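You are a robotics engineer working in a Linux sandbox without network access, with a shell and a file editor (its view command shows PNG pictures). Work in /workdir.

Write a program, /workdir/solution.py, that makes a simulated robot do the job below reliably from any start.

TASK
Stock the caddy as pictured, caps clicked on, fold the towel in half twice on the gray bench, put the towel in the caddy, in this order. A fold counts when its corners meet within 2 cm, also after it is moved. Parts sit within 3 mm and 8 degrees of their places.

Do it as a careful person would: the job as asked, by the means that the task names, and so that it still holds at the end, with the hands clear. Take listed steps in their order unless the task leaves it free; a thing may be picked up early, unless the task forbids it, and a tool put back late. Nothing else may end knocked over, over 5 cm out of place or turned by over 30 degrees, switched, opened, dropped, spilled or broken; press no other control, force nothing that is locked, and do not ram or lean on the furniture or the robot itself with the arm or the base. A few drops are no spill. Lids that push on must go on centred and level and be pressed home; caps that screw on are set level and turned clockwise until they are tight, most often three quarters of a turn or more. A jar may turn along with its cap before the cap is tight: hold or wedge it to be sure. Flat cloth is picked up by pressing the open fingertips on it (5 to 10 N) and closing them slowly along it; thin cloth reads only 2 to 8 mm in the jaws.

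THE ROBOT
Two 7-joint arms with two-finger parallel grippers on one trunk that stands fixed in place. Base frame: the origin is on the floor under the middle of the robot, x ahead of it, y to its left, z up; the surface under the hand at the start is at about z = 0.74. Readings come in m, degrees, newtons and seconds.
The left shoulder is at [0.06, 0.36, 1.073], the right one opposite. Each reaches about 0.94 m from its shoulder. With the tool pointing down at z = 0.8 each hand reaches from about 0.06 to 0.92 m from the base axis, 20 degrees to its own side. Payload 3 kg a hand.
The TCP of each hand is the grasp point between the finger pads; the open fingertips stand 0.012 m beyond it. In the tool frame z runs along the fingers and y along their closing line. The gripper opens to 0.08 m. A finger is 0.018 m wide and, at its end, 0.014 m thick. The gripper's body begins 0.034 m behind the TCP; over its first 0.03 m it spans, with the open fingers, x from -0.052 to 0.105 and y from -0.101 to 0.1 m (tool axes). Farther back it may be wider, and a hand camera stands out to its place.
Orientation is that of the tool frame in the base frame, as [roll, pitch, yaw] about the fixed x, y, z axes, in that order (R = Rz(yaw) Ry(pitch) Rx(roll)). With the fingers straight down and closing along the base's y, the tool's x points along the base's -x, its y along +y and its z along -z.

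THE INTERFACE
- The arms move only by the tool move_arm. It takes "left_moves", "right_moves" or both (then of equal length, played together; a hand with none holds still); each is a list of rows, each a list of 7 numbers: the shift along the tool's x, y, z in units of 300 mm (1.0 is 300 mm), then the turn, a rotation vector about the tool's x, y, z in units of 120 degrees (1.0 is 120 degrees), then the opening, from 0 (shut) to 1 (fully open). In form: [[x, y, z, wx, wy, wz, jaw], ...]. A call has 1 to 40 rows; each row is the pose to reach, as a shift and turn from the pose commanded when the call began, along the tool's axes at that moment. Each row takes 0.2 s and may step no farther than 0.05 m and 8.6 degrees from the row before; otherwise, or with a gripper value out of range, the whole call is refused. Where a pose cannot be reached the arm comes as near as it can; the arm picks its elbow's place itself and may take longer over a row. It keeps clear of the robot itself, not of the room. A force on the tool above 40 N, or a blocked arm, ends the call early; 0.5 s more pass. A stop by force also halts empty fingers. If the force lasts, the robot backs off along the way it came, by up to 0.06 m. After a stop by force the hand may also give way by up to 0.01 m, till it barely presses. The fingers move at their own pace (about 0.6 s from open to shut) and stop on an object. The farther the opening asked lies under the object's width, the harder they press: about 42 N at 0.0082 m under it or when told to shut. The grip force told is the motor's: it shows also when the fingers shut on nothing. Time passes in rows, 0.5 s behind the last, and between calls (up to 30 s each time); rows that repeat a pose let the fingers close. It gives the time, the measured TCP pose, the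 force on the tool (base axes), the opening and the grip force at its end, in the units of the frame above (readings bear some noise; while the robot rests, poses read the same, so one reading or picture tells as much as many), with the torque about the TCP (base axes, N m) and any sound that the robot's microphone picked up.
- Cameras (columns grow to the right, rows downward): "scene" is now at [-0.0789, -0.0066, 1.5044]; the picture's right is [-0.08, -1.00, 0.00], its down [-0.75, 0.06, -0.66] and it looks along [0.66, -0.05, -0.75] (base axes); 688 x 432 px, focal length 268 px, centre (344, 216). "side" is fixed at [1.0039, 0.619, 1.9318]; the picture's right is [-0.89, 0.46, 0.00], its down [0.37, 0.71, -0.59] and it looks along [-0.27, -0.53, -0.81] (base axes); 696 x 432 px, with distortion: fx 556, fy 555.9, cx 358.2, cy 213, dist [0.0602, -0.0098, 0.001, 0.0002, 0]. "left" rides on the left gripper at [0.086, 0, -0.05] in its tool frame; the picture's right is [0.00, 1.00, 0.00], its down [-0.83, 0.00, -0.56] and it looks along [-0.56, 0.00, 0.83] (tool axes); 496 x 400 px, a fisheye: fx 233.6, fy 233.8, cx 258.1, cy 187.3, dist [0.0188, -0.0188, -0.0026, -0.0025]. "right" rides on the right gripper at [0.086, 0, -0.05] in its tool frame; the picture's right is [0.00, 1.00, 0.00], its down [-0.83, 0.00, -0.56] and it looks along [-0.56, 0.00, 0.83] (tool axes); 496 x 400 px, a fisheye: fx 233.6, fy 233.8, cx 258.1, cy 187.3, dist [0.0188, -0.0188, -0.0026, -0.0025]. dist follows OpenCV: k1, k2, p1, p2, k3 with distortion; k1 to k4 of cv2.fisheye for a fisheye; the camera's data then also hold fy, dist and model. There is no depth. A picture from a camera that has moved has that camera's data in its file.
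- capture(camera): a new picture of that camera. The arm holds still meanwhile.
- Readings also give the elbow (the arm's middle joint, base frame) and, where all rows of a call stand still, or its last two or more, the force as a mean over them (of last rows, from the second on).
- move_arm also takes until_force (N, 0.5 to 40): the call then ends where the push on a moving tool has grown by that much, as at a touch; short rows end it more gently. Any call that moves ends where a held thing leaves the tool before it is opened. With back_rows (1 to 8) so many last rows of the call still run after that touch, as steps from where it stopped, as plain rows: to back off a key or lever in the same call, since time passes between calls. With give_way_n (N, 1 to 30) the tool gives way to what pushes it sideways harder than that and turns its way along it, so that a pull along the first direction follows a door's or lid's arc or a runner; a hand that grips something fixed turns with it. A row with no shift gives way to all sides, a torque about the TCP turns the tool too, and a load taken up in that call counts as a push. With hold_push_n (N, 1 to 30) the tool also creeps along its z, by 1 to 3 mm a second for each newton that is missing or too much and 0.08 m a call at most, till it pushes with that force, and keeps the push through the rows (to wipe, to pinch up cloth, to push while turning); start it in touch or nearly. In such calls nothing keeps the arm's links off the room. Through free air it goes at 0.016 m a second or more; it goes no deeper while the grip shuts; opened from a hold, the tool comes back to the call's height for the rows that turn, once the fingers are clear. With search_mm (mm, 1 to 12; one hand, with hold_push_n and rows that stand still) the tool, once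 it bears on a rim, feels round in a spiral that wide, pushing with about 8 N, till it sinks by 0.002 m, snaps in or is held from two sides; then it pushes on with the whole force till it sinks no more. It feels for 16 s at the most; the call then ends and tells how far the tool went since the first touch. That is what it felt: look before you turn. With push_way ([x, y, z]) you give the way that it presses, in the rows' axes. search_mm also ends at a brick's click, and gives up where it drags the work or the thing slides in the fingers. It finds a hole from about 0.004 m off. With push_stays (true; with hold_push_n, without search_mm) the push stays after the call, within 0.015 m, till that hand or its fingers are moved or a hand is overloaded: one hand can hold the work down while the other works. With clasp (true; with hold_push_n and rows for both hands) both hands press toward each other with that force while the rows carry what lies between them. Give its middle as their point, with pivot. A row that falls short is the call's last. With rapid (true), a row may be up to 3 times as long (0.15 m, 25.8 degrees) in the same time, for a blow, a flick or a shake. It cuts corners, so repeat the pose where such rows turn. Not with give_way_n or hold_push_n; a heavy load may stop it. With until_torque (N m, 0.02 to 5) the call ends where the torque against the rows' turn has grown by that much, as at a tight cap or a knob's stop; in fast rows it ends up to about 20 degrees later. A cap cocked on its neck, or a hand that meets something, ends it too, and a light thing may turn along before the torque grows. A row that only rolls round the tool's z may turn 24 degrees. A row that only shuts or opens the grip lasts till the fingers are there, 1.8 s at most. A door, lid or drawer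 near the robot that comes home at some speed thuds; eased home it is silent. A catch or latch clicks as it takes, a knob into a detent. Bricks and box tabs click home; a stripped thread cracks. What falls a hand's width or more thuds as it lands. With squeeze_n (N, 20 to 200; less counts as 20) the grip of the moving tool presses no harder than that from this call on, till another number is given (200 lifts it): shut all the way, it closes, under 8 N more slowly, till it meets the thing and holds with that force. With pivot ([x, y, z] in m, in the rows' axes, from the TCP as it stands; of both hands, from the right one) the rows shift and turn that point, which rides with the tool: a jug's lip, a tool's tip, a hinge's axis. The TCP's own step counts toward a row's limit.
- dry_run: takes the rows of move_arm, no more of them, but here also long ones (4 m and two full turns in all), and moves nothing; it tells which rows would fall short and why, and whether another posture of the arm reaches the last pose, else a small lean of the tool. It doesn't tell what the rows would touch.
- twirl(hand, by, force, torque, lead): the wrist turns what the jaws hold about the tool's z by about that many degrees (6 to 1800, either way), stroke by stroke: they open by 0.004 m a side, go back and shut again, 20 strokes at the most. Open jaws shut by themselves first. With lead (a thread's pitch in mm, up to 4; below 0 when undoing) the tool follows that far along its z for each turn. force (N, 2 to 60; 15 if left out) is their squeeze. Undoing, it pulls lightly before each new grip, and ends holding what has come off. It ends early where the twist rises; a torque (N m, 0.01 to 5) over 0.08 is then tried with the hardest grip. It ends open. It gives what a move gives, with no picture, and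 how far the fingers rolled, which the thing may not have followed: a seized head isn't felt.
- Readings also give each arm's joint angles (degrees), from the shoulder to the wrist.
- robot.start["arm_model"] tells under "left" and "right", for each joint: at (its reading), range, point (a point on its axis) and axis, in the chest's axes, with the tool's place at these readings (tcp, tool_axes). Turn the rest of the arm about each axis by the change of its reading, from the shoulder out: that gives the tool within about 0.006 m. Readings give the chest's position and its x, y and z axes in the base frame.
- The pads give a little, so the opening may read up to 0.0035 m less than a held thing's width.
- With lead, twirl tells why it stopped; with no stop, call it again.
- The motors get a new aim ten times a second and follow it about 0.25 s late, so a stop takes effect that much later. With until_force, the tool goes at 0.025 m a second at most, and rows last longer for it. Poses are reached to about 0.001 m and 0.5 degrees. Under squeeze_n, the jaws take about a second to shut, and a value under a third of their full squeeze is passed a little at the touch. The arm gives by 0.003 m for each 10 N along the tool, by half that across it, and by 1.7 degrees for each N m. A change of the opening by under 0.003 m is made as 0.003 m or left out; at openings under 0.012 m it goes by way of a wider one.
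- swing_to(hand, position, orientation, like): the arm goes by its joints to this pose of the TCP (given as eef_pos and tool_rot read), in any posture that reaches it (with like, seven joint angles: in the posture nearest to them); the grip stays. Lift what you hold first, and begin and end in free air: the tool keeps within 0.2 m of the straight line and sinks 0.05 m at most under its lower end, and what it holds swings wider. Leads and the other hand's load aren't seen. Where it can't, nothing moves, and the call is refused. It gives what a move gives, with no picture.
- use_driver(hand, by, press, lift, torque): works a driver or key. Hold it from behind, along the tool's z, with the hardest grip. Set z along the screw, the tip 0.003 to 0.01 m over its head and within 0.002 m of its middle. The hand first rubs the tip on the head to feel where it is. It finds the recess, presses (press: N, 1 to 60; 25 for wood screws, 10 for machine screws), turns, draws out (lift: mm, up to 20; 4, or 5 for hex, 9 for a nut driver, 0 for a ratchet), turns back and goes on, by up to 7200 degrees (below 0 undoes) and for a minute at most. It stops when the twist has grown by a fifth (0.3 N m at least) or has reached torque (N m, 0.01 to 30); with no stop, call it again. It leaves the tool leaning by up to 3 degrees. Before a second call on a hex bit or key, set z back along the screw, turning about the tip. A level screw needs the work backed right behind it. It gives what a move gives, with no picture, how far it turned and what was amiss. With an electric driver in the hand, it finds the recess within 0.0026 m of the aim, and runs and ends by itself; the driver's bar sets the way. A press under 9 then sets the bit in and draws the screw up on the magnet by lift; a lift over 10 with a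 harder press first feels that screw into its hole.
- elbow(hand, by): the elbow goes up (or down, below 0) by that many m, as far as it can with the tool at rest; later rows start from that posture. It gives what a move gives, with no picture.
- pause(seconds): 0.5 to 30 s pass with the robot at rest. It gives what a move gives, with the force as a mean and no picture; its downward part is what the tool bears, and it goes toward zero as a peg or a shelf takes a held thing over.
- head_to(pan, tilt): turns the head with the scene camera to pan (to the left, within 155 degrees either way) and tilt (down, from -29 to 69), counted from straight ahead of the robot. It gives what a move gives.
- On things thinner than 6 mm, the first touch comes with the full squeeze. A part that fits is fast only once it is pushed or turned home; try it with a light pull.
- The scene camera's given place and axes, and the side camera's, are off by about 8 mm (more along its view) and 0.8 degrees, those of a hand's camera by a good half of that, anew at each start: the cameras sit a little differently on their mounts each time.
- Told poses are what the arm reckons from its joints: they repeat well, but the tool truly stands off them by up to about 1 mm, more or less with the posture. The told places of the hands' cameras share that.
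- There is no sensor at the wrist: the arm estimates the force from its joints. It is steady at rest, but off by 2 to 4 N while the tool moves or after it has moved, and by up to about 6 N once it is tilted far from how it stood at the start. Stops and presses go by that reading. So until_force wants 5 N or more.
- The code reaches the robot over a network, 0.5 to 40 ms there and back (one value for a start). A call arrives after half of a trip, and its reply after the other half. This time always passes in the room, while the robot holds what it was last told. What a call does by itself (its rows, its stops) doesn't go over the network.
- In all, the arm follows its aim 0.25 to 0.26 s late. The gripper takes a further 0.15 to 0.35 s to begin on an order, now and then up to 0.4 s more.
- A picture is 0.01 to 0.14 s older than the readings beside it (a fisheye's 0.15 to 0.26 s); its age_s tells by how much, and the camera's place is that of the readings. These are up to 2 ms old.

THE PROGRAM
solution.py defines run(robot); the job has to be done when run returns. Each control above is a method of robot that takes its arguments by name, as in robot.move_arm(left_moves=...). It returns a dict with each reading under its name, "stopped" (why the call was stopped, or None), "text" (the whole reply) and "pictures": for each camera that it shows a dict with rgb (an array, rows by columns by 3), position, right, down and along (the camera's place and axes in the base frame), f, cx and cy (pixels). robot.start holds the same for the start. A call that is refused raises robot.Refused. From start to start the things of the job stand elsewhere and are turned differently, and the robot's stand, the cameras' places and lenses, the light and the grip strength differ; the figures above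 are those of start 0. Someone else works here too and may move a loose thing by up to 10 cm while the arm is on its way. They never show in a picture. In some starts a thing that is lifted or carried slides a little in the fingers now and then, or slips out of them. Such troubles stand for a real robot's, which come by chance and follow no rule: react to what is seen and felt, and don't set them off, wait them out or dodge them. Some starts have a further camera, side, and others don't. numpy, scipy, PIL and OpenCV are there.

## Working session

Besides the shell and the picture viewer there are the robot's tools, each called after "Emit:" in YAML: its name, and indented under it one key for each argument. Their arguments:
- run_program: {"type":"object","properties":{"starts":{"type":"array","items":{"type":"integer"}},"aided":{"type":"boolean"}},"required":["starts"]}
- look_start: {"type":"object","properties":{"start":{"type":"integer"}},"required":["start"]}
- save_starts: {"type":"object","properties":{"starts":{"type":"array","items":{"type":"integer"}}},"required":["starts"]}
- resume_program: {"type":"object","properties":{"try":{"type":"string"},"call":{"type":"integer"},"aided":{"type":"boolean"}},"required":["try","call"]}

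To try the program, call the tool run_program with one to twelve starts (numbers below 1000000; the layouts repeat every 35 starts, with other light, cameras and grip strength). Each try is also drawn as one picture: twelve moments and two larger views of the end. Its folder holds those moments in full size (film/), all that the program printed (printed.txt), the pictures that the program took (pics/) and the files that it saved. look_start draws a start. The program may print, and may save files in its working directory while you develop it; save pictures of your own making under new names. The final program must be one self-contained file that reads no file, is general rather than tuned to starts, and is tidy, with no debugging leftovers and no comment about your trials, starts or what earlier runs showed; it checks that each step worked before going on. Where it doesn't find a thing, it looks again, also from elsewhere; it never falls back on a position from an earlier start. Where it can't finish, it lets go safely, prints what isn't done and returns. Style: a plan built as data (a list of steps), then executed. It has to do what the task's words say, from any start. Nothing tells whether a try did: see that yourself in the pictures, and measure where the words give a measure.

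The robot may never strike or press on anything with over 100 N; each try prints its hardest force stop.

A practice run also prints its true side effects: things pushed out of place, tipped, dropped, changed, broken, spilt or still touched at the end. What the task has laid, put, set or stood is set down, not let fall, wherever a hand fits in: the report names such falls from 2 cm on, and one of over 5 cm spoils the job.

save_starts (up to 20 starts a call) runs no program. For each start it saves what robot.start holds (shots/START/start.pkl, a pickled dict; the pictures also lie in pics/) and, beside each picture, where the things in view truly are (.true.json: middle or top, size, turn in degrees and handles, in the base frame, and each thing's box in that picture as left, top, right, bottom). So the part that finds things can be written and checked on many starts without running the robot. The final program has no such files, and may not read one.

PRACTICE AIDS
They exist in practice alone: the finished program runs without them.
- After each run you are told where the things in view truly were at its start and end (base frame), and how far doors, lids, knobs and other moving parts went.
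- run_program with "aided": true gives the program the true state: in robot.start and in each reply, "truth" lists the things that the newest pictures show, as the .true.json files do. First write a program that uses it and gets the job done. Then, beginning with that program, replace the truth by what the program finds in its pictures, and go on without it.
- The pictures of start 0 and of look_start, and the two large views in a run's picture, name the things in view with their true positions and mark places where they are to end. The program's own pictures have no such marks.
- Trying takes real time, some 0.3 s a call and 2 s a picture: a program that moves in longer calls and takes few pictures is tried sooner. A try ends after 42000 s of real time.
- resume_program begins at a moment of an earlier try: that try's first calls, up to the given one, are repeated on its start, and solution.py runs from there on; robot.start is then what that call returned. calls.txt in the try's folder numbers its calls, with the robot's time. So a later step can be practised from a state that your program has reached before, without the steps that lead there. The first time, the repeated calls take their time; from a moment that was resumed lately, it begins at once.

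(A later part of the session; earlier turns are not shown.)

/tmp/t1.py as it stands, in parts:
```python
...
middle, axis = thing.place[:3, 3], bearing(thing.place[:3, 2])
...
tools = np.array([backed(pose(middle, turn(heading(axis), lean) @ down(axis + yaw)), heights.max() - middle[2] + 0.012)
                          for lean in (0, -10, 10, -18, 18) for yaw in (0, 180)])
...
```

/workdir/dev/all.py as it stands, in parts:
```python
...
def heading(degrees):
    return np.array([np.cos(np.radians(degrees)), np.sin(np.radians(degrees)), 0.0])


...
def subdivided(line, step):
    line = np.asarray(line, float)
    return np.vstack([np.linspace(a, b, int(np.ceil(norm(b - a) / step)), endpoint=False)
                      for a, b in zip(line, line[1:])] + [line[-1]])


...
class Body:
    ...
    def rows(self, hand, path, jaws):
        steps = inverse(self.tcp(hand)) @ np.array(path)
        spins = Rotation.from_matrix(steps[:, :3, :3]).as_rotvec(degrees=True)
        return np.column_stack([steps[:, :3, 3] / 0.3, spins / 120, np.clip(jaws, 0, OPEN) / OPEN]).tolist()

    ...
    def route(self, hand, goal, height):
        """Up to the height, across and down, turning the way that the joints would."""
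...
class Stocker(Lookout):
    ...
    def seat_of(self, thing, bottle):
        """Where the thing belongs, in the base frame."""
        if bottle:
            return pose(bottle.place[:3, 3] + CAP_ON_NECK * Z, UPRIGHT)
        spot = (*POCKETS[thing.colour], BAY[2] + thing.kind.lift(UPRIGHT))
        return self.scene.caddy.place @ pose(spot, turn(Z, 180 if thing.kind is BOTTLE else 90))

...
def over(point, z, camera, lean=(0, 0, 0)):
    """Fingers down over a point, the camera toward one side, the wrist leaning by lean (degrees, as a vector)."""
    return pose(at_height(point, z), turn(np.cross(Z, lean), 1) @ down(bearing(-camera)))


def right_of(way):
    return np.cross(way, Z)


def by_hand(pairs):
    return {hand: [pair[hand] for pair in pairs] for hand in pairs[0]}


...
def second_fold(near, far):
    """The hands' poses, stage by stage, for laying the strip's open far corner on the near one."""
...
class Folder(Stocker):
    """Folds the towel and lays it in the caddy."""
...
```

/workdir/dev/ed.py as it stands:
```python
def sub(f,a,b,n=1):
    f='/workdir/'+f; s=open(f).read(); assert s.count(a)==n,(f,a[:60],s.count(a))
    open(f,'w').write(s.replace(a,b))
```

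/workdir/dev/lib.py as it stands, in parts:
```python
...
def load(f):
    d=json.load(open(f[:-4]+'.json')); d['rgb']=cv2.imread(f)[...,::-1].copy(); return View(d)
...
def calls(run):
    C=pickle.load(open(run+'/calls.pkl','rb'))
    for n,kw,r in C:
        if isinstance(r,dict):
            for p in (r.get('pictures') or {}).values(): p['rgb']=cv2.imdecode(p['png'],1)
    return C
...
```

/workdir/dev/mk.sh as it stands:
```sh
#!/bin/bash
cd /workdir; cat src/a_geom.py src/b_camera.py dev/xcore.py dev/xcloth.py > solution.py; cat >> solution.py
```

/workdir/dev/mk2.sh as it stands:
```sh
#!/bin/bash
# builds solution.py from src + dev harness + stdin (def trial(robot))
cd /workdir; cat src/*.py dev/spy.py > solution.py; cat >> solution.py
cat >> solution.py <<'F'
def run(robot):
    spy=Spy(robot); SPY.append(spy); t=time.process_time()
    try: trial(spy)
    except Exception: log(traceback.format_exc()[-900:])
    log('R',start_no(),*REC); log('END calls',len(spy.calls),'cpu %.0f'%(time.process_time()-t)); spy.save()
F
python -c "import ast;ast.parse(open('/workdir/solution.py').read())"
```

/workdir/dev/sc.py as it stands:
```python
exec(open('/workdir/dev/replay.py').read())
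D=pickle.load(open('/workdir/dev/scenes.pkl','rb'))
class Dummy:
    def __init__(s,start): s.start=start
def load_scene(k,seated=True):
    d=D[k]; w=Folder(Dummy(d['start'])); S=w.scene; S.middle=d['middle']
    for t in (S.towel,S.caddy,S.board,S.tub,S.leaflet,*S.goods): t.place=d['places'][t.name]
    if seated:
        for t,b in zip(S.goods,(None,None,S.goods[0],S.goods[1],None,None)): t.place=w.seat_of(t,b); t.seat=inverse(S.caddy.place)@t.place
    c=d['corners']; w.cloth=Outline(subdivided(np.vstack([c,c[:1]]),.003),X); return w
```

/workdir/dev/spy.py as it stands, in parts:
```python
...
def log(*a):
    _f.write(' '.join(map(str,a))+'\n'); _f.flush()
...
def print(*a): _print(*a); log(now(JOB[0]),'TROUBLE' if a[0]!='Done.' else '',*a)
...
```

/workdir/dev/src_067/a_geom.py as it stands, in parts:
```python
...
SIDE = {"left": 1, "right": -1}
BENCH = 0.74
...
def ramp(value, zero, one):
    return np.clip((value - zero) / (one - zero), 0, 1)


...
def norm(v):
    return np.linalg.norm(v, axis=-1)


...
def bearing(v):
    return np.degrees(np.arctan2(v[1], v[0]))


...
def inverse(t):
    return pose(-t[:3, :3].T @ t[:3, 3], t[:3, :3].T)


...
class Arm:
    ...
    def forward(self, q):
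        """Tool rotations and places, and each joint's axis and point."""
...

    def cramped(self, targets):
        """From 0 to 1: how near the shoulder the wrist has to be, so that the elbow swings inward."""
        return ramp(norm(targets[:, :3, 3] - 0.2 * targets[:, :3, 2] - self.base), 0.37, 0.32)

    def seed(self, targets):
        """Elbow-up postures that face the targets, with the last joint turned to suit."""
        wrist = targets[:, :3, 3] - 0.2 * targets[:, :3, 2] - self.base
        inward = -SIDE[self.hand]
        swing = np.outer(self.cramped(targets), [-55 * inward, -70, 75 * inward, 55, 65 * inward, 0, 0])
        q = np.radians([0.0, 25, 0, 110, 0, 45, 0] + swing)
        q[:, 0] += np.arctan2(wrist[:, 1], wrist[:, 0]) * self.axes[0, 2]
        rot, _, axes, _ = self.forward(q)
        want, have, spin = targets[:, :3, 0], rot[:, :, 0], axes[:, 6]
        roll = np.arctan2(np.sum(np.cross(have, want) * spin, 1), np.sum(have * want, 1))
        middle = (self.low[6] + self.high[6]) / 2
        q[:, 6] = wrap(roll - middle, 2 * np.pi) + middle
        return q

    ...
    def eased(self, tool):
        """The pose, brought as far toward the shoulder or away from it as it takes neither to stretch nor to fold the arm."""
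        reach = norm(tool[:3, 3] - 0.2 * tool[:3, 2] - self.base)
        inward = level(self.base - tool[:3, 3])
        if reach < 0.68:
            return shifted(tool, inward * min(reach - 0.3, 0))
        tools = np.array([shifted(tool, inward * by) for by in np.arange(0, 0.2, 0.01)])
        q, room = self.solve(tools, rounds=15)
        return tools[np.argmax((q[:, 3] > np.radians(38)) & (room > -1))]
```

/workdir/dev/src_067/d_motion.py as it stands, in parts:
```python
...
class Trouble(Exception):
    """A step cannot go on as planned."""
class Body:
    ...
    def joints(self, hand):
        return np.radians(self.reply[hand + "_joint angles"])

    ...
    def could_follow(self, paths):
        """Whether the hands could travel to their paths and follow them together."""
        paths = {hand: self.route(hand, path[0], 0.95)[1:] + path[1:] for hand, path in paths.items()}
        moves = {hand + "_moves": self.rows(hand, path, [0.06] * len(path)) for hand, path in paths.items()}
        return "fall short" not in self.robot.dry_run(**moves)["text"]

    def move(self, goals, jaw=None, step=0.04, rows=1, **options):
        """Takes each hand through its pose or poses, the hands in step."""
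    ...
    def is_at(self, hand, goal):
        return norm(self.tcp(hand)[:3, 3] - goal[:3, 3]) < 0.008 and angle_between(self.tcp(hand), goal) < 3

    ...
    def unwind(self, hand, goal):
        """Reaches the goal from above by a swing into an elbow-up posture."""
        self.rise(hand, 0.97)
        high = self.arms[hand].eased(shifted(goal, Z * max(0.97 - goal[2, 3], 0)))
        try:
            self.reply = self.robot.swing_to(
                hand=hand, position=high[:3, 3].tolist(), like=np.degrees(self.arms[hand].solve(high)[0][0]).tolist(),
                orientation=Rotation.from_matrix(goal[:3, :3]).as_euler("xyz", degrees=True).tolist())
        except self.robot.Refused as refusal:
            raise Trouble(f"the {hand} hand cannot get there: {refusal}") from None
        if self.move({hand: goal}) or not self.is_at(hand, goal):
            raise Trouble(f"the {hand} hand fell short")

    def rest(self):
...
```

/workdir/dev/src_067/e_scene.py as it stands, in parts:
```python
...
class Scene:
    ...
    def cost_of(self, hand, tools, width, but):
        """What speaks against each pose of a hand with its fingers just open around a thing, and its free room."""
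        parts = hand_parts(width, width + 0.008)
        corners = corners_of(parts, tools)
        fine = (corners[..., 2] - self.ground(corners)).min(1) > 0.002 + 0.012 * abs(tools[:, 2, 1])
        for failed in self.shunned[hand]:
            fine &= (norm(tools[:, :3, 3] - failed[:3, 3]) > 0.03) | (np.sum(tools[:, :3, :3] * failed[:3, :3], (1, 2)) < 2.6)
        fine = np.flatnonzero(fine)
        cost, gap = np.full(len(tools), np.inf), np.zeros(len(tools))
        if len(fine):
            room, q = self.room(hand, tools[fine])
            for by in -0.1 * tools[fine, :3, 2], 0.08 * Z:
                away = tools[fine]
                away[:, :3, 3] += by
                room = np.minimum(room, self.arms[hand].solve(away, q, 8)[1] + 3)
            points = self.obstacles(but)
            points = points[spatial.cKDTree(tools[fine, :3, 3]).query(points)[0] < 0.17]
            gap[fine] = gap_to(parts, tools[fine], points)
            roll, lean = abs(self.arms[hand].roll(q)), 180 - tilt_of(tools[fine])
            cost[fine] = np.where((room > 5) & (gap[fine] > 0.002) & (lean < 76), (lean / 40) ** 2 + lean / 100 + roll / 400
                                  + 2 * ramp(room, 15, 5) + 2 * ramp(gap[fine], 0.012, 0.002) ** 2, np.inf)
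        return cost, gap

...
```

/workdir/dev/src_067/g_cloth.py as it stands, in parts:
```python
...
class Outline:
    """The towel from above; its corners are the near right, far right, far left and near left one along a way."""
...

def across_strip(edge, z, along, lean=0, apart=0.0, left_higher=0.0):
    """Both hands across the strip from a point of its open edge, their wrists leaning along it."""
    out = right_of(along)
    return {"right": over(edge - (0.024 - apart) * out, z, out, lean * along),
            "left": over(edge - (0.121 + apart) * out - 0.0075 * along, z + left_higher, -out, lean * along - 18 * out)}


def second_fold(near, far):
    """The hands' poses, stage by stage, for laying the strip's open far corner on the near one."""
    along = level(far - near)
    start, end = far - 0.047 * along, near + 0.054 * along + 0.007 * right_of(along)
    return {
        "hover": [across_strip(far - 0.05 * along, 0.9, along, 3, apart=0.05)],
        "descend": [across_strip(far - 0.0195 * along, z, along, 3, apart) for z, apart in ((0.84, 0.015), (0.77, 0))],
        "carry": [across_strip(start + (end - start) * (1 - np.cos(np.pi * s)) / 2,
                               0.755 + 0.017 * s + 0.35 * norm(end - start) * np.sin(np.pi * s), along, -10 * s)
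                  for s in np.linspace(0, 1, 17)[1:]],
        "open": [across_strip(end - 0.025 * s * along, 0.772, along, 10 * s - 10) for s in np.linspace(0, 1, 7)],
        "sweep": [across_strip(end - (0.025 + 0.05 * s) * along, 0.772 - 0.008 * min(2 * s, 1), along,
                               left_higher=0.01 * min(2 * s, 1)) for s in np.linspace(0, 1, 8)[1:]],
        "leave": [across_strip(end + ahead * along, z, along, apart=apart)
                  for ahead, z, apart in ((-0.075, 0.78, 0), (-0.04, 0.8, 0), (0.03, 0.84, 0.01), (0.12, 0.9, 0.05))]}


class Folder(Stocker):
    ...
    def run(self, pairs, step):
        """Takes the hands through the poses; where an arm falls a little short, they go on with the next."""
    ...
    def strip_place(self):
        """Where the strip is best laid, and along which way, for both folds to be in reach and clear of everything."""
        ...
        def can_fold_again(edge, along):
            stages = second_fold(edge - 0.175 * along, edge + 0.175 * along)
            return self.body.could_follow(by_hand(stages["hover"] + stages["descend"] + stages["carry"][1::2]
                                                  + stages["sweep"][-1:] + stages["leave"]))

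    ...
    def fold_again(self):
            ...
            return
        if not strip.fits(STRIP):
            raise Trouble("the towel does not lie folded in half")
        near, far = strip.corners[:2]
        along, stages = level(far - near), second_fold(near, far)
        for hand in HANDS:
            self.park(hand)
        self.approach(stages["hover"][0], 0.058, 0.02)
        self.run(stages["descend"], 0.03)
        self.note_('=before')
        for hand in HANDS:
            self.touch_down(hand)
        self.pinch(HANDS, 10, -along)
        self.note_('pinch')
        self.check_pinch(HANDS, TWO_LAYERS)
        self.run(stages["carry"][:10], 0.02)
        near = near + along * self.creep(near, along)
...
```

```bash
cd /workdir && head -8 runs/069_start1142/printed.txt | cut -c1-260; grep -h "^R \|strip" runs/06[012]_start{1107,1093,1098,1128}/log.txt 2>/dev/null | cut -c1-60; cat dev/sp2.py; grep -n "LAY" dev/spy.py | head -2
```

```text
0 18 0 left : row 17, 18 (row 17: the arm would meet the other arm; short by 0.018 m and 0.0 degrees) | right : row 27 (row 27: the arm would meet the other arm; short by 0.076 m and 0.0 degrees)
0 18 0.005 left : row 16, 17, 18 (row 16: the arm would meet the other arm; short by 0.007 m and 0.0 degrees) | right : row 27 (row 27: the arm would meet the other arm; short by 0.077 m and 0.0 degrees)
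0 18 0.01 left : row 16, 17, 18 (row 16: the arm would meet the other arm; short by 0.018 m and 0.0 degrees) | right : row 26, 27 (row 26: the arm would meet the robot's body; short by 0.005 m and 0.0 degrees)
0 18 0.015 left : row 15, 16, 17, 18, 22 (row 15: the arm would meet the other arm; short by 0.006 m and 0.0 degrees) | right : row 26, 27, 28 (row 26: the arm would meet the robot's body; short by 0.01 m and 0.0 degrees)
4 18 0 right : row 26, 27, 28 (row 26: the arm would meet the robot's body; short by 0.038 m and 0.0 degrees)
4 18 0.005 right : row 26, 27, 28 (row 26: the arm would meet the robot's body; short by 0.038 m and 0.0 degrees)
4 18 0.01 left : row 22 (row 22: the arm would meet the other arm; short by 0.009 m and 0.0 degrees) | right : row 26, 27, 28 (row 26: the arm would meet the robot's body; short by 0.038 m and 0.0 degrees)
4 18 0.015 right : row 26, 27, 28 (row 26: the arm would meet the robot's body; short by 0.037 m and 0.0 degrees)
R 1107 strip[0.0, 80.0]@15 f1[-8,-1 -8,4] pinch[b5,2 w8.1,3.
R 1093 strip[-20.0, 40.0]@20 f1[-8,1 -10,6] pinch[b3,3 w6.5,
R 1098 strip[0.0, 100.0]@35 f1[-8,-2 -9,4] pinch[b6,-7 w3.4,
exec(open('/workdir/dev/sc.py').read())
from multiprocessing import Pool
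def comps(w,x,y,a):
    scene,sheet=w.scene,w.cloth; points=scene.obstacles(); tall=points[:,2]>BOARD_TOP+.002; feet=spatial.cKDTree(points[:,:2])
    middle,along=scene.middle+(x/1000,y/1000,0),heading(a); out=right_of(along)
    pairs=[swinging(sheet, middle, along, share) for share in (0.75, 1)] + [laying(middle, along, 1.15)]+[across_strip(middle + 0.083 * out + ahead * along, z, along, lean) for ahead, z, lean in ((0.157, 0.757, 3), (0.12, 0.758, 0), (-0.12, 0.772, -10), (-0.195, 0.764, 0))]
    swept = middle + 0.02 * out + subdivided(rectangle(0.35, 0.21), 0.01) @ [along, out]
    s='%4d %4d @%3d feet %3.0f over %3.0f %4.0f d%.0f'%(x,y,a,1000*feet.query(swept[:,:2])[0].min(),*(1000*(scene.middle[0]-.218-(middle-.172*along+sd*out)[0]) for sd in(-.083,.083)),1000*norm((pairs[-1]["right"][:3, 3] - scene.arms["right"].base)[:2]))
    for hand,tools in by_hand(pairs).items():
        tools=np.array(tools); r=scene.arms[hand].solve(tools)[1]
        s+=' | %s j%.0f(%d) L%.0f T%.0f B%.0f'%(hand[0],r.min(),r.argmin(),1000*scene.leaflet_room(tools).min(),1000*gap_to(hand_parts(0,.075),tools,points[tall]).min(),1000*gap_to(hand_parts(0,.075),tools,points[~tall]).min())
    return s
def one(k):
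    w=load_scene(k); seen=[]
    def cf(paths):
        f=sys._getframe(1)
        while f.f_code.co_name!='strip_place': f=f.f_back
        seen.append((f.f_locals['options'],f.f_locals['costs'])); return True
    w.body.could_follow=cf; w.strip_place(); O,K=seen[0]
    o=[(*np.round((m-w.scene.middle)[:2]*1000).astype(int),round(bearing(a))) for m,a in O]; order=np.argsort(K)
    return '%2d %s c%s '%(k,np.round(w.scene.middle[:2],2),np.round(K[order[[0,10,49]]],1))+comps(w,*o[order[0]])
with Pool(2) as p:
    for s in p.map(one,sorted([int(a) for a in sys.argv[1:]] or D,key=lambda k:tuple(np.round(D[k]['middle'][:2]/.05-.4)))): print(s)
118:LAY={22:(.47,-.27),32:(.47,-.22),8:(.47,-.17),28:(.47,-.17),13:(.47,-.12),18:(.47,-.12),33:(.47,-.07),12:(.52,-.27),24:(.52,-.27),1:(.52,-.22),6:(.52,-.22),16:(.52,-.22),31:(.52,-.22),17:(.52,-.12),21:(.52,-.07),30:(.52,-.07),23:(.57,-.27),25:(.57,-.27),4:(.57,-.22),19:(.57,-.22),26:(.57,-.22),27:(.57,-.22),2:(.57,-.17),5:(.57,-.17),9:(.57,-.17),10:(.57,-.17),14:(.57,-.17),20:(.57,-.07),7:(.62,-.12),11:(.62,-.12),15:(.62,-.12),3:(.67,-.17),34:(.67,-.17),0:(.67,-.12),29:(.67,-.07)}
120:    w=Folder(r); S=w.scene; S.middle=np.array([*LAY[no%35],BENCH]); S.towel.place=pose(S.middle+.001*Z,UPRIGHT)
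```

```bash
cd /workdir && bash dev/mk2.sh <<'E'
def trial(r):
    import re
    w=Folder(r); b=w.body; G=globals()
    for name,(tx,ty),(x,y),a in [(1133,(.467,-.12),(-20,100),-5),(1150,(.517,-.07),(-70,60),35),(1153,(.467,-.07),(-50,40),20),(1128,(.467,-.17),(-40,80),30),(1146,(.567,-.22),(-20,120),-5),(1120,(.667,-.12),(-70,20),25),(1145,(.567,-.27),(-60,100),15)]:
      along=heading(a); e=np.array([tx+x/1000,ty+y/1000,.744])+.083*right_of(along); near,far=e-.174*along,e+.174*along
      for rl in 0,4:
        res=[]
        for sq in 0,.003,.006,.009,.012:
            def across(edge, z, along, lean=0, apart=0.0, left_higher=0.0):
                out = right_of(along); apart-=sq
                return {"right": over(edge - (0.024 - apart) * out, z, out, lean * along+rl*out),
                        "left": over(edge - (0.121 + apart) * out - 0.0075 * along, z + left_higher, -out, lean * along - 18 * out)}
            G['across_strip']=across
            st=second_fold(near,far)
            P=by_hand(st['hover']+st['descend']+st['carry']+st['open'][-1:]+st['sweep'][-1:])
            paths={h:b.route(h,p[0],.95)[1:]+p[1:] for h,p in P.items()}
            t=r.dry_run(**{h+'_moves':b.rows(h,p,[.06]*len(p)) for h,p in paths.items()})['text']
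            res.append(' '.join(h[0]+':'+rows.replace(' ','')+('' if 'other arm' in why else '!') for h,rows,why in re.findall(r'(left|right) hand would fall short: row ([\d, ]+)\(([^;]*)',t)) or '-')
        print(name,rl,' | '.join(res))
E
```

```text
(no output)
```

Emit:
resume_program:
  try: "068_start1142"
  call: 361
  aided: true

```text
start 1142: the program ran to its end; ended at 462 s after 70 calls; force stops 0; side effects: none; picture: runs/070_start1142/film.png
truly, at the start (base frame, m): polish bottle middle [0.315, 0.101, 0.795], turned 27.0 degrees; cleaner bottle middle [0.509, 0.025, 0.795], turned -60.0 degrees; red buffing block middle [0.319, -0.018, 0.782], turned -61.0 degrees; blue buffing block middle [0.407, -0.075, 0.753], turned 34.0 degrees; black bottle cap middle [0.431, -0.032, 0.748], turned -163.0 degrees; black bottle cap middle [0.453, 0.016, 0.76], turned -100.0 degrees; towel middle [0.467, -0.27, 0.741], its own corners [[0.295, -0.09, 0.741], [0.292, -0.433, 0.741], [0.633, -0.443, 0.741], [0.634, -0.099, 0.741]], 100% lying open; gray bench top [0.647, -0.27, 0.74], turned 90.0 degrees; caddy top [0.481, -0.6, 0.746], turned -90.0 degrees; care goods board middle [0.393, 0.058, 0.746], turned -84.0 degrees; caddy middle [0.452, -0.6, 0.752], turned -90.0 degrees; towel tub middle [0.669, 0.213, 0.77], turned -99.0 degrees; care kit leaflet middle [0.841, -0.276, 0.873], turned -82.0 degrees
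truly, at the end (base frame, m): polish bottle middle [0.329, -0.513, 0.789], turned -90.0 degrees; cleaner bottle middle [0.329, -0.571, 0.789], turned -90.0 degrees; red buffing block middle [0.33, -0.629, 0.776], turned -90.0 degrees; blue buffing block middle [0.329, -0.687, 0.776], turned 90.0 degrees; black bottle cap middle [0.329, -0.571, 0.83], turned 69.0 degrees; black bottle cap middle [0.329, -0.513, 0.83], turned 166.0 degrees; towel middle [0.462, -0.216, 0.742], its own corners [[0.659, -0.214, 0.741], [0.347, -0.357, 0.741], [0.339, -0.361, 0.742], [0.65, -0.216, 0.743]], 54% lying open; gray bench top [0.647, -0.27, 0.74], turned 90.0 degrees; caddy top [0.481, -0.6, 0.746], turned -90.0 degrees; caddy middle [0.452, -0.6, 0.752], turned -90.0 degrees
1133 0 - | - | - | - | -
1133 4 - | - | - | - | -
1150 0 - | - | - | - | -
1150 4 - | - | - | - | -
1153 0 - | - | - | - | -
1153 4 - | - | - | - | -
1128 0 - | - | - | - | -
1128 4 l:24 | - | l:22,23,24! | l:21,22,23,24! | l:17,18,21,22
1146 0 - | - | - | - | -
1146 4 - | - | - | - | -
1120 0 - | - | - | - | -
1120 4 - | - | - | - | -
1145 0 - | - | - | - | -
1145 4 - | - | - | - | -
```

```bash
cd /workdir && python - <<'E'
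import pickle,numpy as np,glob,re
np.set_printoptions(precision=3,suppress=True,linewidth=200)
C=pickle.load(open('runs/068_start1133/calls.pkl','rb'))
print(C[317][2]['text']); print(np.array(C[317][1]['left_moves'])*[300,300,300,120,120,120,1]); print(C[333][2]['time']-C[331][2]['time'],C[317][2]['time']-C[315][2]['time'])
E
grep -H "near the other arm" runs/0*/log.txt | grep -v TROUBLE | cut -c1-130
```

```text
time: 568.2
left_eef_pos: [0.6028, 0.0083, 0.7823]
left_tool_rot: [-176.7, 18.1, 86.3]
left_force: [-0.4, 0.4, 1.2]
left_wrist_torque: [0.13, -0.13, -0.1]
left_gripper_width: 0.0577
left_gripper_force: 0.1
left_joint angles: [7.2, 43.8, 24.2, 107.5, 3.3, 27.8, -72.4]
left_elbow: [0.3272, 0.2923, 1.2489]
right_eef_pos: [0.6016, -0.0963, 0.7825]
right_tool_rot: [176.9, 0.1, -94.5]
right_force: [1.9, -0.1, -3.1]
right_wrist_torque: [0.03, 0.4, -0.02]
right_gripper_width: 0.0577
right_gripper_force: 0.1
right_joint angles: [13.3, 37.1, 12.3, 112.2, -10.5, 34.4, -53.3]
right_elbow: [0.3039, -0.2838, 1.2761]
left joints allow a turn about the tool's z of: [170.0, 0.0]
right joints allow a turn about the tool's z of: [0.0, -180.0]
chest position: [0.0007, -0.0002, 1.073]
chest axes: [[1.0, 0.0, -0.0006], [0.0, 1.0, 0.0001], [0.0006, -0.0001, 1.0]]
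head pan, tilt: [-8.9, 56.0]
stops so far: 1
stopped in row 7 (left hand): the arm was blocked (arm near the other arm); the commanded pose is now the measured one
[[ -5.121  10.994  22.474  -0.002   0.074   0.088   0.725]
 [-10.241  21.989  44.948  -0.005   0.149   0.175   0.725]
 [-15.362  32.983  67.422  -0.007   0.223   0.263   0.725]
 [-13.458  33.925  85.193  -0.007   0.223   0.263   0.725]
 [-11.555  34.868 102.963  -0.007   0.223   0.263   0.725]
 [ -9.651  35.81  120.734  -0.007   0.223   0.263   0.725]
 [ -7.747  36.752 138.505  -0.007   0.223   0.263   0.725]]
2.300000000000068 2.1000000000000227
runs/051_start19/log.txt:  #309 t570 move_arm stopped in row 2 (left hand): the arm was blocked (arm near the other arm)
runs/051_start19/log.txt:  #329 t620 move_arm stopped in row 1 (left hand): the arm was blocked (arm near the other arm)
runs/051_start30/log.txt:  #287 t522 move_arm stopped in row 5 (left hand): the arm was blocked (arm near the other arm)
runs/051_start30/log.txt:  #318 t591 move_arm left hand out of reach, approached as far as the arm can: row 2 (row 2: the arm woul
runs/062_start1115/log.txt:  #285 t535 move_arm stopped in row 7 (left hand): the arm was blocked (arm near the other arm)
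runs/062_start1115/log.txt:  #301 t565 move_arm stopped in row 6 (left hand): the arm was blocked (arm near the other arm)
runs/068_start1133/log.txt:  #317 t568 move_arm stopped in row 7 (left hand): the arm was blocked (arm near the other arm)
runs/068_start1150/log.txt:  #345 t616 move_arm stopped in row 7 (left hand): the arm was blocked (arm near the other arm)
```

```bash
cd /workdir && python - <<'E'
exec(open('/workdir/dev/ed.py').read())
g='src/g_cloth.py'
sub(g,'''def across_strip(edge, z, along, lean=0, apart=0.0, left_higher=0.0):
    """Both hands across the strip from a point of its open edge, their wrists leaning along it."""
    out = right_of(along)
    return {"right": over(edge - (0.024 - apart) * out, z, out, lean * along),''','''def across_strip(edge, z, along, lean=0, apart=0.0, left_higher=0.0, splay=0):
    """Both hands across the strip from a point of its open edge, their wrists leaning along it and away from each other."""
    out = right_of(along)
    return {"right": over(edge - (0.024 - apart) * out, z, out, lean * along + splay * out),''',1)
sub(g,'''                               0.755 + 0.017 * s + 0.35 * norm(end - start) * np.sin(np.pi * s), along, -10 * s)
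                  for s in np.linspace(0, 1, 17)[1:]],''','''                               0.755 + 0.017 * s + 0.35 * norm(end - start) * np.sin(np.pi * s), along, -10 * s,
                               splay=6 * np.sin(np.pi * s)) for s in np.linspace(0, 1, 17)[1:]],''',1)
sub(g,'''            return self.body.could_follow(by_hand(stages["hover"] + stages["descend"] + stages["carry"][1::2]
                                                  + stages["sweep"][-1:] + stages["leave"]))''','''            return self.body.could_follow(by_hand(stages["hover"] + stages["descend"] + stages["carry"]
                                                  + stages["sweep"][-1:] + stages["leave"]))''',1)
sub(g,'''self.run(stages["descend"], 0.03)''','''self.run(stages["descend"], 0.011)''',1)
sub('src/e_scene.py','''            cost[fine] = np.where((room > 5) & (gap[fine] > 0.002) & (lean < 76), (lean / 40) ** 2 + lean / 100 + roll / 400
                                  + 2 * ramp(room, 15, 5) + 2 * ramp(gap[fine], 0.012, 0.002) ** 2, np.inf)
''','''            folded = ramp(norm(self.arms[hand].wrist(tools[fine])[:, :2]), 0.42, 0.34) * ramp(lean, 20, 45)
            cost[fine] = np.where((room > 5) & (gap[fine] > 0.002) & (lean < 76) & (folded < 1),
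                                  (lean / 40) ** 2 + lean / 100 + roll / 400 + 2 * folded + 2 * ramp(room, 15, 5)
                                  + 2 * ramp(gap[fine], 0.012, 0.002) ** 2, np.inf)
''',1)
a='src/a_geom.py'
sub(a,'''    def cramped(self, targets):
        """From 0 to 1: how near the shoulder the wrist has to be, so that the elbow swings inward."""
        return ramp(norm(targets[:, :3, 3] - 0.2 * targets[:, :3, 2] - self.base), 0.37, 0.32)
''','''    def wrist(self, tools):
        """The way from the shoulder to the wrist, on the tool's axis."""
        return tools[..., :3, 3] - 0.2 * tools[..., :3, 2] - self.base

    def cramped(self, targets):
        """From 0 to 1: how near the shoulder the wrist has to be, so that the elbow swings inward."""
        return ramp(norm(self.wrist(targets)), 0.37, 0.32)
''',1)
sub(a,'''        wrist = targets[:, :3, 3] - 0.2 * targets[:, :3, 2] - self.base
        inward = -SIDE[self.hand]
''','''        wrist, inward = self.wrist(targets), -SIDE[self.hand]
''',1)
sub(a,'''        reach = norm(tool[:3, 3] - 0.2 * tool[:3, 2] - self.base)
''','''        reach = norm(self.wrist(tool))
''',1)
sub('src/d_motion.py','''        if self.move({hand: goal}) or not self.is_at(hand, goal):
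            raise Trouble(f"the {hand} hand fell short")
''','''        forearm = self.arms[hand].forward(self.joints(hand)[None])[3][0, 3:5]
        if forearm[:, 2].min() - high[2, 3] + goal[2, 3] < BENCH + 0.12:
            raise Trouble(f"the {hand} forearm would come down on the bench")
        if self.move({hand: goal}) or not self.is_at(hand, goal):
            raise Trouble(f"the {hand} hand fell short")
''',1)
E
bash dev/mk2.sh <<'E'
def trial(r):
    import re,pickle
    D=pickle.load(open('/workdir/dev/scenes.pkl','rb')); G=globals(); plain=across_strip
    for k in 22,32,8,28,13,18,33,12,24,1,6,16,31,17,21,30,25,26,3,0,29:
        d=D[k]; w=Folder(r); b=w.body; S=w.scene; S.middle=d['middle']
        for t in (S.towel,S.caddy,S.board,S.tub,S.leaflet,*S.goods): t.place=d['places'][t.name]
        for t,o in zip(S.goods,(None,None,S.goods[0],S.goods[1],None,None)): t.place=w.seat_of(t,o); t.seat=inverse(S.caddy.place)@t.place
        c=d['corners']; w.cloth=Outline(subdivided(np.vstack([c,c[:1]]),.003),X)
        n=len(r.calls); G['across_strip']=plain; m,along=Folder.strip_place(w); n=len(r.calls)-n; res=[]
        for sq,err in (0,(0,0,0)),(.005,(0,0,0)),(.01,(0,0,0)),(0,(-.012,0,0)),(0,(0,-.012,0)),(0,(.012,0,0)),(0,(0,.012,0)):
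            G['across_strip']=lambda e,z,a,lean=0,apart=0,**kw: plain(e,z,a,lean,apart-sq,**kw)
            e=m+.083*right_of(along)+err; st=second_fold(e-.174*along,e+.174*along)
            P=by_hand(st['hover']+st['descend']+st['carry']+st['open'][-1:]+st['sweep'][-1:])
            paths={h:b.route(h,p[0],.95)[1:]+p[1:] for h,p in P.items()}
            t=r.dry_run(**{h+'_moves':b.rows(h,p,[.06]*len(p)) for h,p in paths.items()})['text']
            res.append(' '.join(h[0]+':'+rows.replace(' ','')+('' if 'other arm' in why else '!') for h,rows,why in re.findall(r'(left|right) hand would fall short: row ([\d, ]+)\(([^;]*)',t)) or '-')
        log('SP',k,np.round((m-S.middle)[:2]*1000),round(bearing(along)),'n',n,' | '.join(res))
E
```

```text
(no output)
```

Emit:
resume_program:
  try: "068_start1142"
  call: 361
  aided: true

```text
start 1142: the program ran to its end; ended at 599 s after 399 calls; force stops 0; side effects: none; picture: runs/071_start1142/film.png
truly, at the start (base frame, m): polish bottle middle [0.315, 0.101, 0.795], turned 27.0 degrees; cleaner bottle middle [0.509, 0.025, 0.795], turned -60.0 degrees; red buffing block middle [0.319, -0.018, 0.782], turned -61.0 degrees; blue buffing block middle [0.407, -0.075, 0.753], turned 34.0 degrees; black bottle cap middle [0.431, -0.032, 0.748], turned -163.0 degrees; black bottle cap middle [0.453, 0.016, 0.76], turned -100.0 degrees; towel middle [0.467, -0.27, 0.741], its own corners [[0.295, -0.09, 0.741], [0.292, -0.433, 0.741], [0.633, -0.443, 0.741], [0.634, -0.099, 0.741]], 100% lying open; gray bench top [0.647, -0.27, 0.74], turned 90.0 degrees; caddy top [0.481, -0.6, 0.746], turned -90.0 degrees; care goods board middle [0.393, 0.058, 0.746], turned -84.0 degrees; caddy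 middle [0.452, -0.6, 0.752], turned -90.0 degrees; towel tub middle [0.669, 0.213, 0.77], turned -99.0 degrees; care kit leaflet middle [0.841, -0.276, 0.873], turned -82.0 degrees
truly, at the end (base frame, m): polish bottle middle [0.329, -0.513, 0.789], turned -90.0 degrees; cleaner bottle middle [0.329, -0.571, 0.789], turned -90.0 degrees; red buffing block middle [0.33, -0.629, 0.776], turned -90.0 degrees; blue buffing block middle [0.329, -0.687, 0.776], turned 90.0 degrees; black bottle cap middle [0.329, -0.571, 0.83], turned 69.0 degrees; black bottle cap middle [0.329, -0.513, 0.83], turned 166.0 degrees; towel middle [0.462, -0.216, 0.742], its own corners [[0.659, -0.214, 0.741], [0.347, -0.357, 0.741], [0.339, -0.361, 0.742], [0.65, -0.216, 0.743]], 54% lying open; gray bench top [0.647, -0.27, 0.74], turned 90.0 degrees; caddy top [0.481, -0.6, 0.746], turned -90.0 degrees; caddy middle [0.452, -0.6, 0.752], turned -90.0 degrees
```

```bash
cd /workdir && grep "SP\|Error\|Trace" runs/071_start1142/log.txt | cut -c1-200
```

```text
SP 22 [-10.  60.] 25 n 100 l:15,16,17,18,19,20,21,22 | l:14,15,16,17,18,19,20,21,22 | l:13,14,15,16,17,18,19,20,21,22 | l:14,15,16,17,18,19,20,21 | l:14,15,16,17,18,19,20,21 | l:15,16,17,18,19,20,21,2
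SP 32 [ 20. 100.] 10 n 4 - | - | - | - | - | - | -
SP 8 [-50. 120.] 20 n 50 - | - | - | - | - | - | -
SP 28 [-10.  60.] 5 n 4 - | - | - | - | - | - | -
SP 13 [-20. 100.] -5 n 4 - | - | - | - | - | - | -
SP 18 [ 0. 80.] 5 n 4 - | - | - | - | - | - | -
SP 33 [-40.  20.] 15 n 4 - | - | - | - | - | - | -
SP 12 [-30. 100.] -5 n 26 - | - | - | - | - | - | -
SP 24 [-10. 120.] 0 n 4 - | - | - | - | - | - | -
SP 1 [-30.  80.] 25 n 4 - | - | - | - | - | - | -
SP 6 [-30.  80.] 0 n 4 - | - | - | - | - | - | -
SP 16 [-20.  60.] 5 n 4 - | - | - | - | - | - | -
SP 31 [-20.  60.] 5 n 4 - | - | - | - | - | - | -
SP 17 [-20.  20.] 5 n 4 - | - | - | - | - | - | -
SP 21 [-40.  20.] 10 n 4 - | - | - | - | - | - | -
SP 30 [-70.   0.] 15 n 4 - | - | - | - | - | - | -
SP 25 [-40.  80.] 20 n 8 - | - | - | - | - | - | -
SP 26 [-20. 120.] -5 n 4 - | - | - | - | - | - | -
SP 3 [-60. 100.] 15 n 4 - | - | - | - | - | - | -
SP 0 [-70.  20.] 25 n 4 - | - | - | - | - | - | -
SP 29 [-50.  40.] 10 n 4 - | - | - | - | - | - | -
```

```bash
cd /workdir && bash dev/mk2.sh <<'E'
def trial(r):
    import re,pickle,sys
    D=pickle.load(open('/workdir/dev/scenes.pkl','rb')); G=globals(); plain=across_strip
    for k,N in (22,70),(8,25):
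        d=D[k]; w=Folder(r); b=w.body; S=w.scene; S.middle=d['middle']
        for t in (S.towel,S.caddy,S.board,S.tub,S.leaflet,*S.goods): t.place=d['places'][t.name]
        for t,o in zip(S.goods,(None,None,S.goods[0],S.goods[1],None,None)): t.place=w.seat_of(t,o); t.seat=inverse(S.caddy.place)@t.place
        c=d['corners']; w.cloth=Outline(subdivided(np.vstack([c,c[:1]]),.003),X); seen=[]
        def cf(paths):
            f=sys._getframe(1)
            while 'costs' not in f.f_locals or 'options' not in f.f_locals: f=f.f_back
            seen.append((f.f_locals['options'],f.f_locals['costs'])); return True
        b.could_follow=cf; G['across_strip']=plain; Folder.strip_place(w); O,K=seen[0]
        for i in np.argsort(K)[:N]:
            m,along=O[i]; res=[]
            for f in (lambda s:0),(lambda s:s),(lambda s:4):
                G['across_strip']=lambda e,z,a,lean=0,apart=0,splay=0,**kw: plain(e,z,a,lean,apart-.004,splay=f(splay),**kw)
                e=m+.083*right_of(along); st=second_fold(e-.174*along,e+.174*along)
                P=by_hand(st['hover']+st['descend']+st['carry']+st['open'][-1:]+st['sweep'][-1:])
                paths={h:b.route(h,p[0],.95)[1:]+p[1:] for h,p in P.items()}
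                t=r.dry_run(**{h+'_moves':b.rows(h,p,[.06]*len(p)) for h,p in paths.items()})['text']
                res.append(' '.join(h[0]+rows.split(',')[0]+'-'+rows.split(',')[-1].strip()+('' if 'other arm' in why else '!') for h,rows,why in re.findall(r'(left|right) hand would fall short: row ([\d, ]+)\(([^;]*)',t)) or '-')
            log('SP',k,*np.round((m-S.middle)[:2]*1000).astype(int),'@%d'%round(bearing(along)),'c%.1f'%K[i],' | '.join(res))
E
```

```text
(no output)
```

Emit:
resume_program:
  try: "068_start1142"
  call: 361
  aided: true

```text
start 1142: the program ran to its end; ended at 483 s after 285 calls; force stops 0; side effects: none; picture: runs/072_start1142/film.png
truly, at the start (base frame, m): polish bottle middle [0.315, 0.101, 0.795], turned 27.0 degrees; cleaner bottle middle [0.509, 0.025, 0.795], turned -60.0 degrees; red buffing block middle [0.319, -0.018, 0.782], turned -61.0 degrees; blue buffing block middle [0.407, -0.075, 0.753], turned 34.0 degrees; black bottle cap middle [0.431, -0.032, 0.748], turned -163.0 degrees; black bottle cap middle [0.453, 0.016, 0.76], turned -100.0 degrees; towel middle [0.467, -0.27, 0.741], its own corners [[0.295, -0.09, 0.741], [0.292, -0.433, 0.741], [0.633, -0.443, 0.741], [0.634, -0.099, 0.741]], 100% lying open; gray bench top [0.647, -0.27, 0.74], turned 90.0 degrees; caddy top [0.481, -0.6, 0.746], turned -90.0 degrees; care goods board middle [0.393, 0.058, 0.746], turned -84.0 degrees; caddy middle [0.452, -0.6, 0.752], turned -90.0 degrees; towel tub middle [0.669, 0.213, 0.77], turned -99.0 degrees; care kit leaflet middle [0.841, -0.276, 0.873], turned -82.0 degrees
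truly, at the end (base frame, m): polish bottle middle [0.329, -0.513, 0.789], turned -90.0 degrees; cleaner bottle middle [0.329, -0.571, 0.789], turned -90.0 degrees; red buffing block middle [0.33, -0.629, 0.776], turned -90.0 degrees; blue buffing block middle [0.329, -0.687, 0.776], turned 90.0 degrees; black bottle cap middle [0.329, -0.571, 0.83], turned 69.0 degrees; black bottle cap middle [0.329, -0.513, 0.83], turned 166.0 degrees; towel middle [0.462, -0.216, 0.742], its own corners [[0.659, -0.214, 0.741], [0.347, -0.357, 0.741], [0.339, -0.361, 0.742], [0.65, -0.216, 0.743]], 54% lying open; gray bench top [0.647, -0.27, 0.74], turned 90.0 degrees; caddy top [0.481, -0.6, 0.746], turned -90.0 degrees; caddy middle [0.452, -0.6, 0.752], turned -90.0 degrees
```

```bash
cd /workdir && grep "SP\|Error\|Trace" runs/072_start1142/log.txt | cut -c4-100 | paste - - | column -t -s$'\t'
```

```text
bash: column: command not found
```

```bash
cd /workdir && grep "SP\|Error\|Trace" runs/072_start1142/log.txt | cut -c4-100 | paste - - 
```

```text
22 -10 60 @25 c1.7 l15-22 | l14-22 | l13-22	22 0 40 @20 c1.7 l15-22 | l14-22 | l14-21
22 -10 40 @20 c1.8 r24 -24! | l14-21 | l14-22 r21 -21	22 0 60 @20 c1.9 l16-18 | l15-22 | l15-22
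22 -10 60 @20 c1.9 l16-23 | r24 -24! | l14-21	22 0 40 @25 c2.0 l14-21 | l13-22 | l13-21
22 -20 60 @20 c2.1 l16-19 r24 -24! | l19-20 r24 -24! | l14-19	22 -10 40 @25 c2.2 l14-21 | l13-21 | l13-22
22 0 40 @30 c2.4 l13-21 | l12-22 | l11-22	22 0 60 @25 c2.4 l15-22 | l14-22 | l14-22
22 -10 40 @15 c2.5 l16-19 r24 -24! | r24 -24! | l15-19	22 -20 40 @20 c2.6 l19 -19 r24 -24! | r24 -24! | l13-19
22 0 40 @15 c2.6 l17-18 | r24 -24! | l15-21	22 -20 60 @25 c2.7 l14-21 | l14-21 | l13-22 r21 -21
22 -20 40 @15 c2.8 l16-21 r20 -20 | r24 -24! | r20-24!	22 -30 60 @20 c2.8 l15-21 r20 -20 | l19 -19 r24 -24! | l14-19 r20 -20!
22 0 60 @15 c3.1 - | l16-22 | l16-22	22 0 80 @20 c3.1 - | l16-21 | l15-22
22 -30 40 @15 c3.2 l15-20 r19-20 | l14-20 r19-20 | r20 -20	22 -20 20 @15 c3.2 l15-20 r19-20 | l14-20 r20 -20 | l15-19 r20 -20
22 -10 60 @15 c3.3 - | r24 -24! | l15-21 r20 -20	22 -20 40 @25 c3.3 l14-21 | l13-21 | l22 -22 r22 -22
22 0 40 @35 c3.4 l11-22 | l12-22 | l9-22	22 -20 60 @15 c3.6 l17-18 r24 -24! | r24 -24! | l15-19
22 -30 40 @20 c3.7 l14-20 r19-20 | l14-22 r21 -21 | l15-19 r20 -20	22 -40 60 @20 c3.8 l15-20 r19-20 | l14-20 r20 -20 | l14-20 r19-20
22 -30 60 @15 c3.8 l16-20 r19-20 | r19-24! | l16-19 r20 -20	22 -10 40 @30 c3.8 l13-21 | l12-22 | l11-22
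22 0 80 @15 c3.8 - | l17-20 | l17-23	22 -30 20 @15 c3.9 l14-19 r19 -19 | l14-20 r19-20 | l13-20 r19-20
22 0 20 @30 c4.0 l12-21 | l11-22 | l10-22	22 -10 20 @20 c4.0 l14-21 | l13-21 | l13-20 r20 -20
22 -10 80 @15 c4.0 - | r24 -24! | l16-22	22 -40 40 @15 c4.0 l15-19 r19 -19 | r19-24! | l14-20 r19-20
22 -20 100 @35 c4.1 l14-22 | l14-22 | l13-22	22 -40 60 @15 c4.2 l16-19 r19-24 | r19-24! | l14-20 r19-20
22 -20 20 @20 c4.2 l19 -19 r24 -24! | l13-21 | l13-19	22 -20 80 @15 c4.3 - | l16-23 r22-23 | r24 -24!
22 -20 40 @10 c4.3 l17-19 | l15-21 r21 -21 | l15-20 r19-20	22 -10 20 @15 c4.4 r24 -24! | l14-22 r21-22 | l14-19
22 -30 40 @10 c4.4 r24 -24! | r19-24! | l15-20 r19-20	22 -40 20 @10 c4.5 r19-24! | l14-20 r19-20 | l14-20 r19-20
22 -30 80 @15 c4.6 - | r19-24! | l15-20 r19-20	22 -30 20 @10 c4.6 l15-19 r19-24 | l14-20 r19-24 | l14-20 r19-20
22 -10 40 @10 c4.6 - | r24 -24! | r24 -24!	22 -10 80 @20 c4.6 - | l15-22 | l15-22
22 0 60 @10 c4.7 - | r24 -24! | l24 -24 r24 -24	22 -40 100 @30 c4.7 l15-21 | l14-22 r22 -22 | l14-22
22 -50 60 @15 c4.8 r19-24! | r18-24! | l14-23 r19-23	22 -40 40 @10 c4.8 r19-24! | r18-24! | l14-19 r19 -19
22 10 60 @10 c4.8 - | l17-21 | l17-23	22 -10 60 @10 c4.8 - | r24 -24! | l16-19
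22 -20 40 @30 c5.0 l13-21 | l12-22 | l11-22	22 -40 40 @20 c5.0 l14-19 r19 -19 | l13-20 r19-20 | l13-20 r19-20
22 -20 60 @10 c5.0 - | r19-24! | r19-24	22 -10 100 @30 c5.1 l15-22 | l15-22 | l14-22
22 -50 60 @20 c5.1 l15-19 r19 -19 | l24 -24! r19-24! | l13-20 r19-20	22 -10 100 @25 c5.1 l17 -17 | l16-21 | l15-22
22 -40 20 @15 c5.2 l14-19 r18-19 | l24 -24! r19-24! | l13-20 r19-20	22 0 120 @10 c5.2 - | - | -
22 -10 80 @25 c5.2 l16-23 | l15-22 | l14-22	22 0 60 @30 c5.2 l14-22 | l13-22 | l12-22
22 -30 60 @10 c5.2 l18 -18 | r19-24! | l15-19 r18-19	22 10 40 @15 c5.2 - | l15-22 | l15-22
22 0 20 @20 c5.3 l14-21 | l14-21 | l13-21	22 -50 40 @15 c5.3 l15-19 r18-24 | l24 -24! r18-24! | l13-23 r19-23
22 -30 40 @25 c5.3 l19 -19 r24 -24! | l13-21 | l12-19	22 10 60 @15 c5.3 - | l16-21 | l16-22
22 -10 80 @35 c5.4 l13-22 | l13-22 | l12-22	22 -20 80 @25 c5.5 l15-22 | l14-22 | l14-21
8 -30 40 @25 c3.7 - | l17-21 | l16-22	8 -40 40 @25 c4.2 - | l16-21 r21 -21 | l16-22
8 -30 20 @20 c4.7 - | l16-21 r21 -21 | l16-22	8 -50 40 @25 c4.9 - | l20 -20 r20 -20 | l16-21
8 -40 20 @20 c5.1 - | r20 -20! | r24 -24!	8 -20 20 @20 c5.1 - | l17-20 | l17-23
8 -20 40 @20 c5.2 - | - | l22 -22	8 -30 40 @20 c5.2 - | l20-24! | l17-22
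8 -40 40 @20 c5.6 - | r24 -24! | l17-22	8 -40 60 @35 c5.7 l18-24! | l16-22 | l15-22
8 -50 20 @20 c5.7 l18-20 | r19-24! | l15-20 r19-20	8 -40 0 @15 c5.7 l19-20 | r19-24! | l19 -19 r19 -19
8 -40 80 @5 c5.8 - | - | -	8 -50 60 @35 c5.8 l17-18 | l16-21 | l15-22
8 -60 40 @25 c5.8 r24 -24! | r19-24! | l16-19 r20 -20	8 -30 0 @15 c5.9 - | r20 -20! | r20 -20
8 -20 40 @25 c6.0 - | l21 -21 | l17-22	8 -20 20 @15 c6.0 - | l20-24! | r24 -24!
8 -30 20 @15 c6.0 - | l17-21 r20-21 | l17-23 r22-23	8 -30 60 @-5 c6.0 - | - | -
8 -50 100 @20 c6.1 - | - | -	8 -30 40 @30 c6.2 - | l16-22 | l15-22
8 -40 80 @0 c6.2 - | - | -	8 -60 20 @25 c6.2 l16-20 r19-20 | r19-24! | l15-20 r19-20
8 -10 20 @15 c6.3 - | - | -	
```

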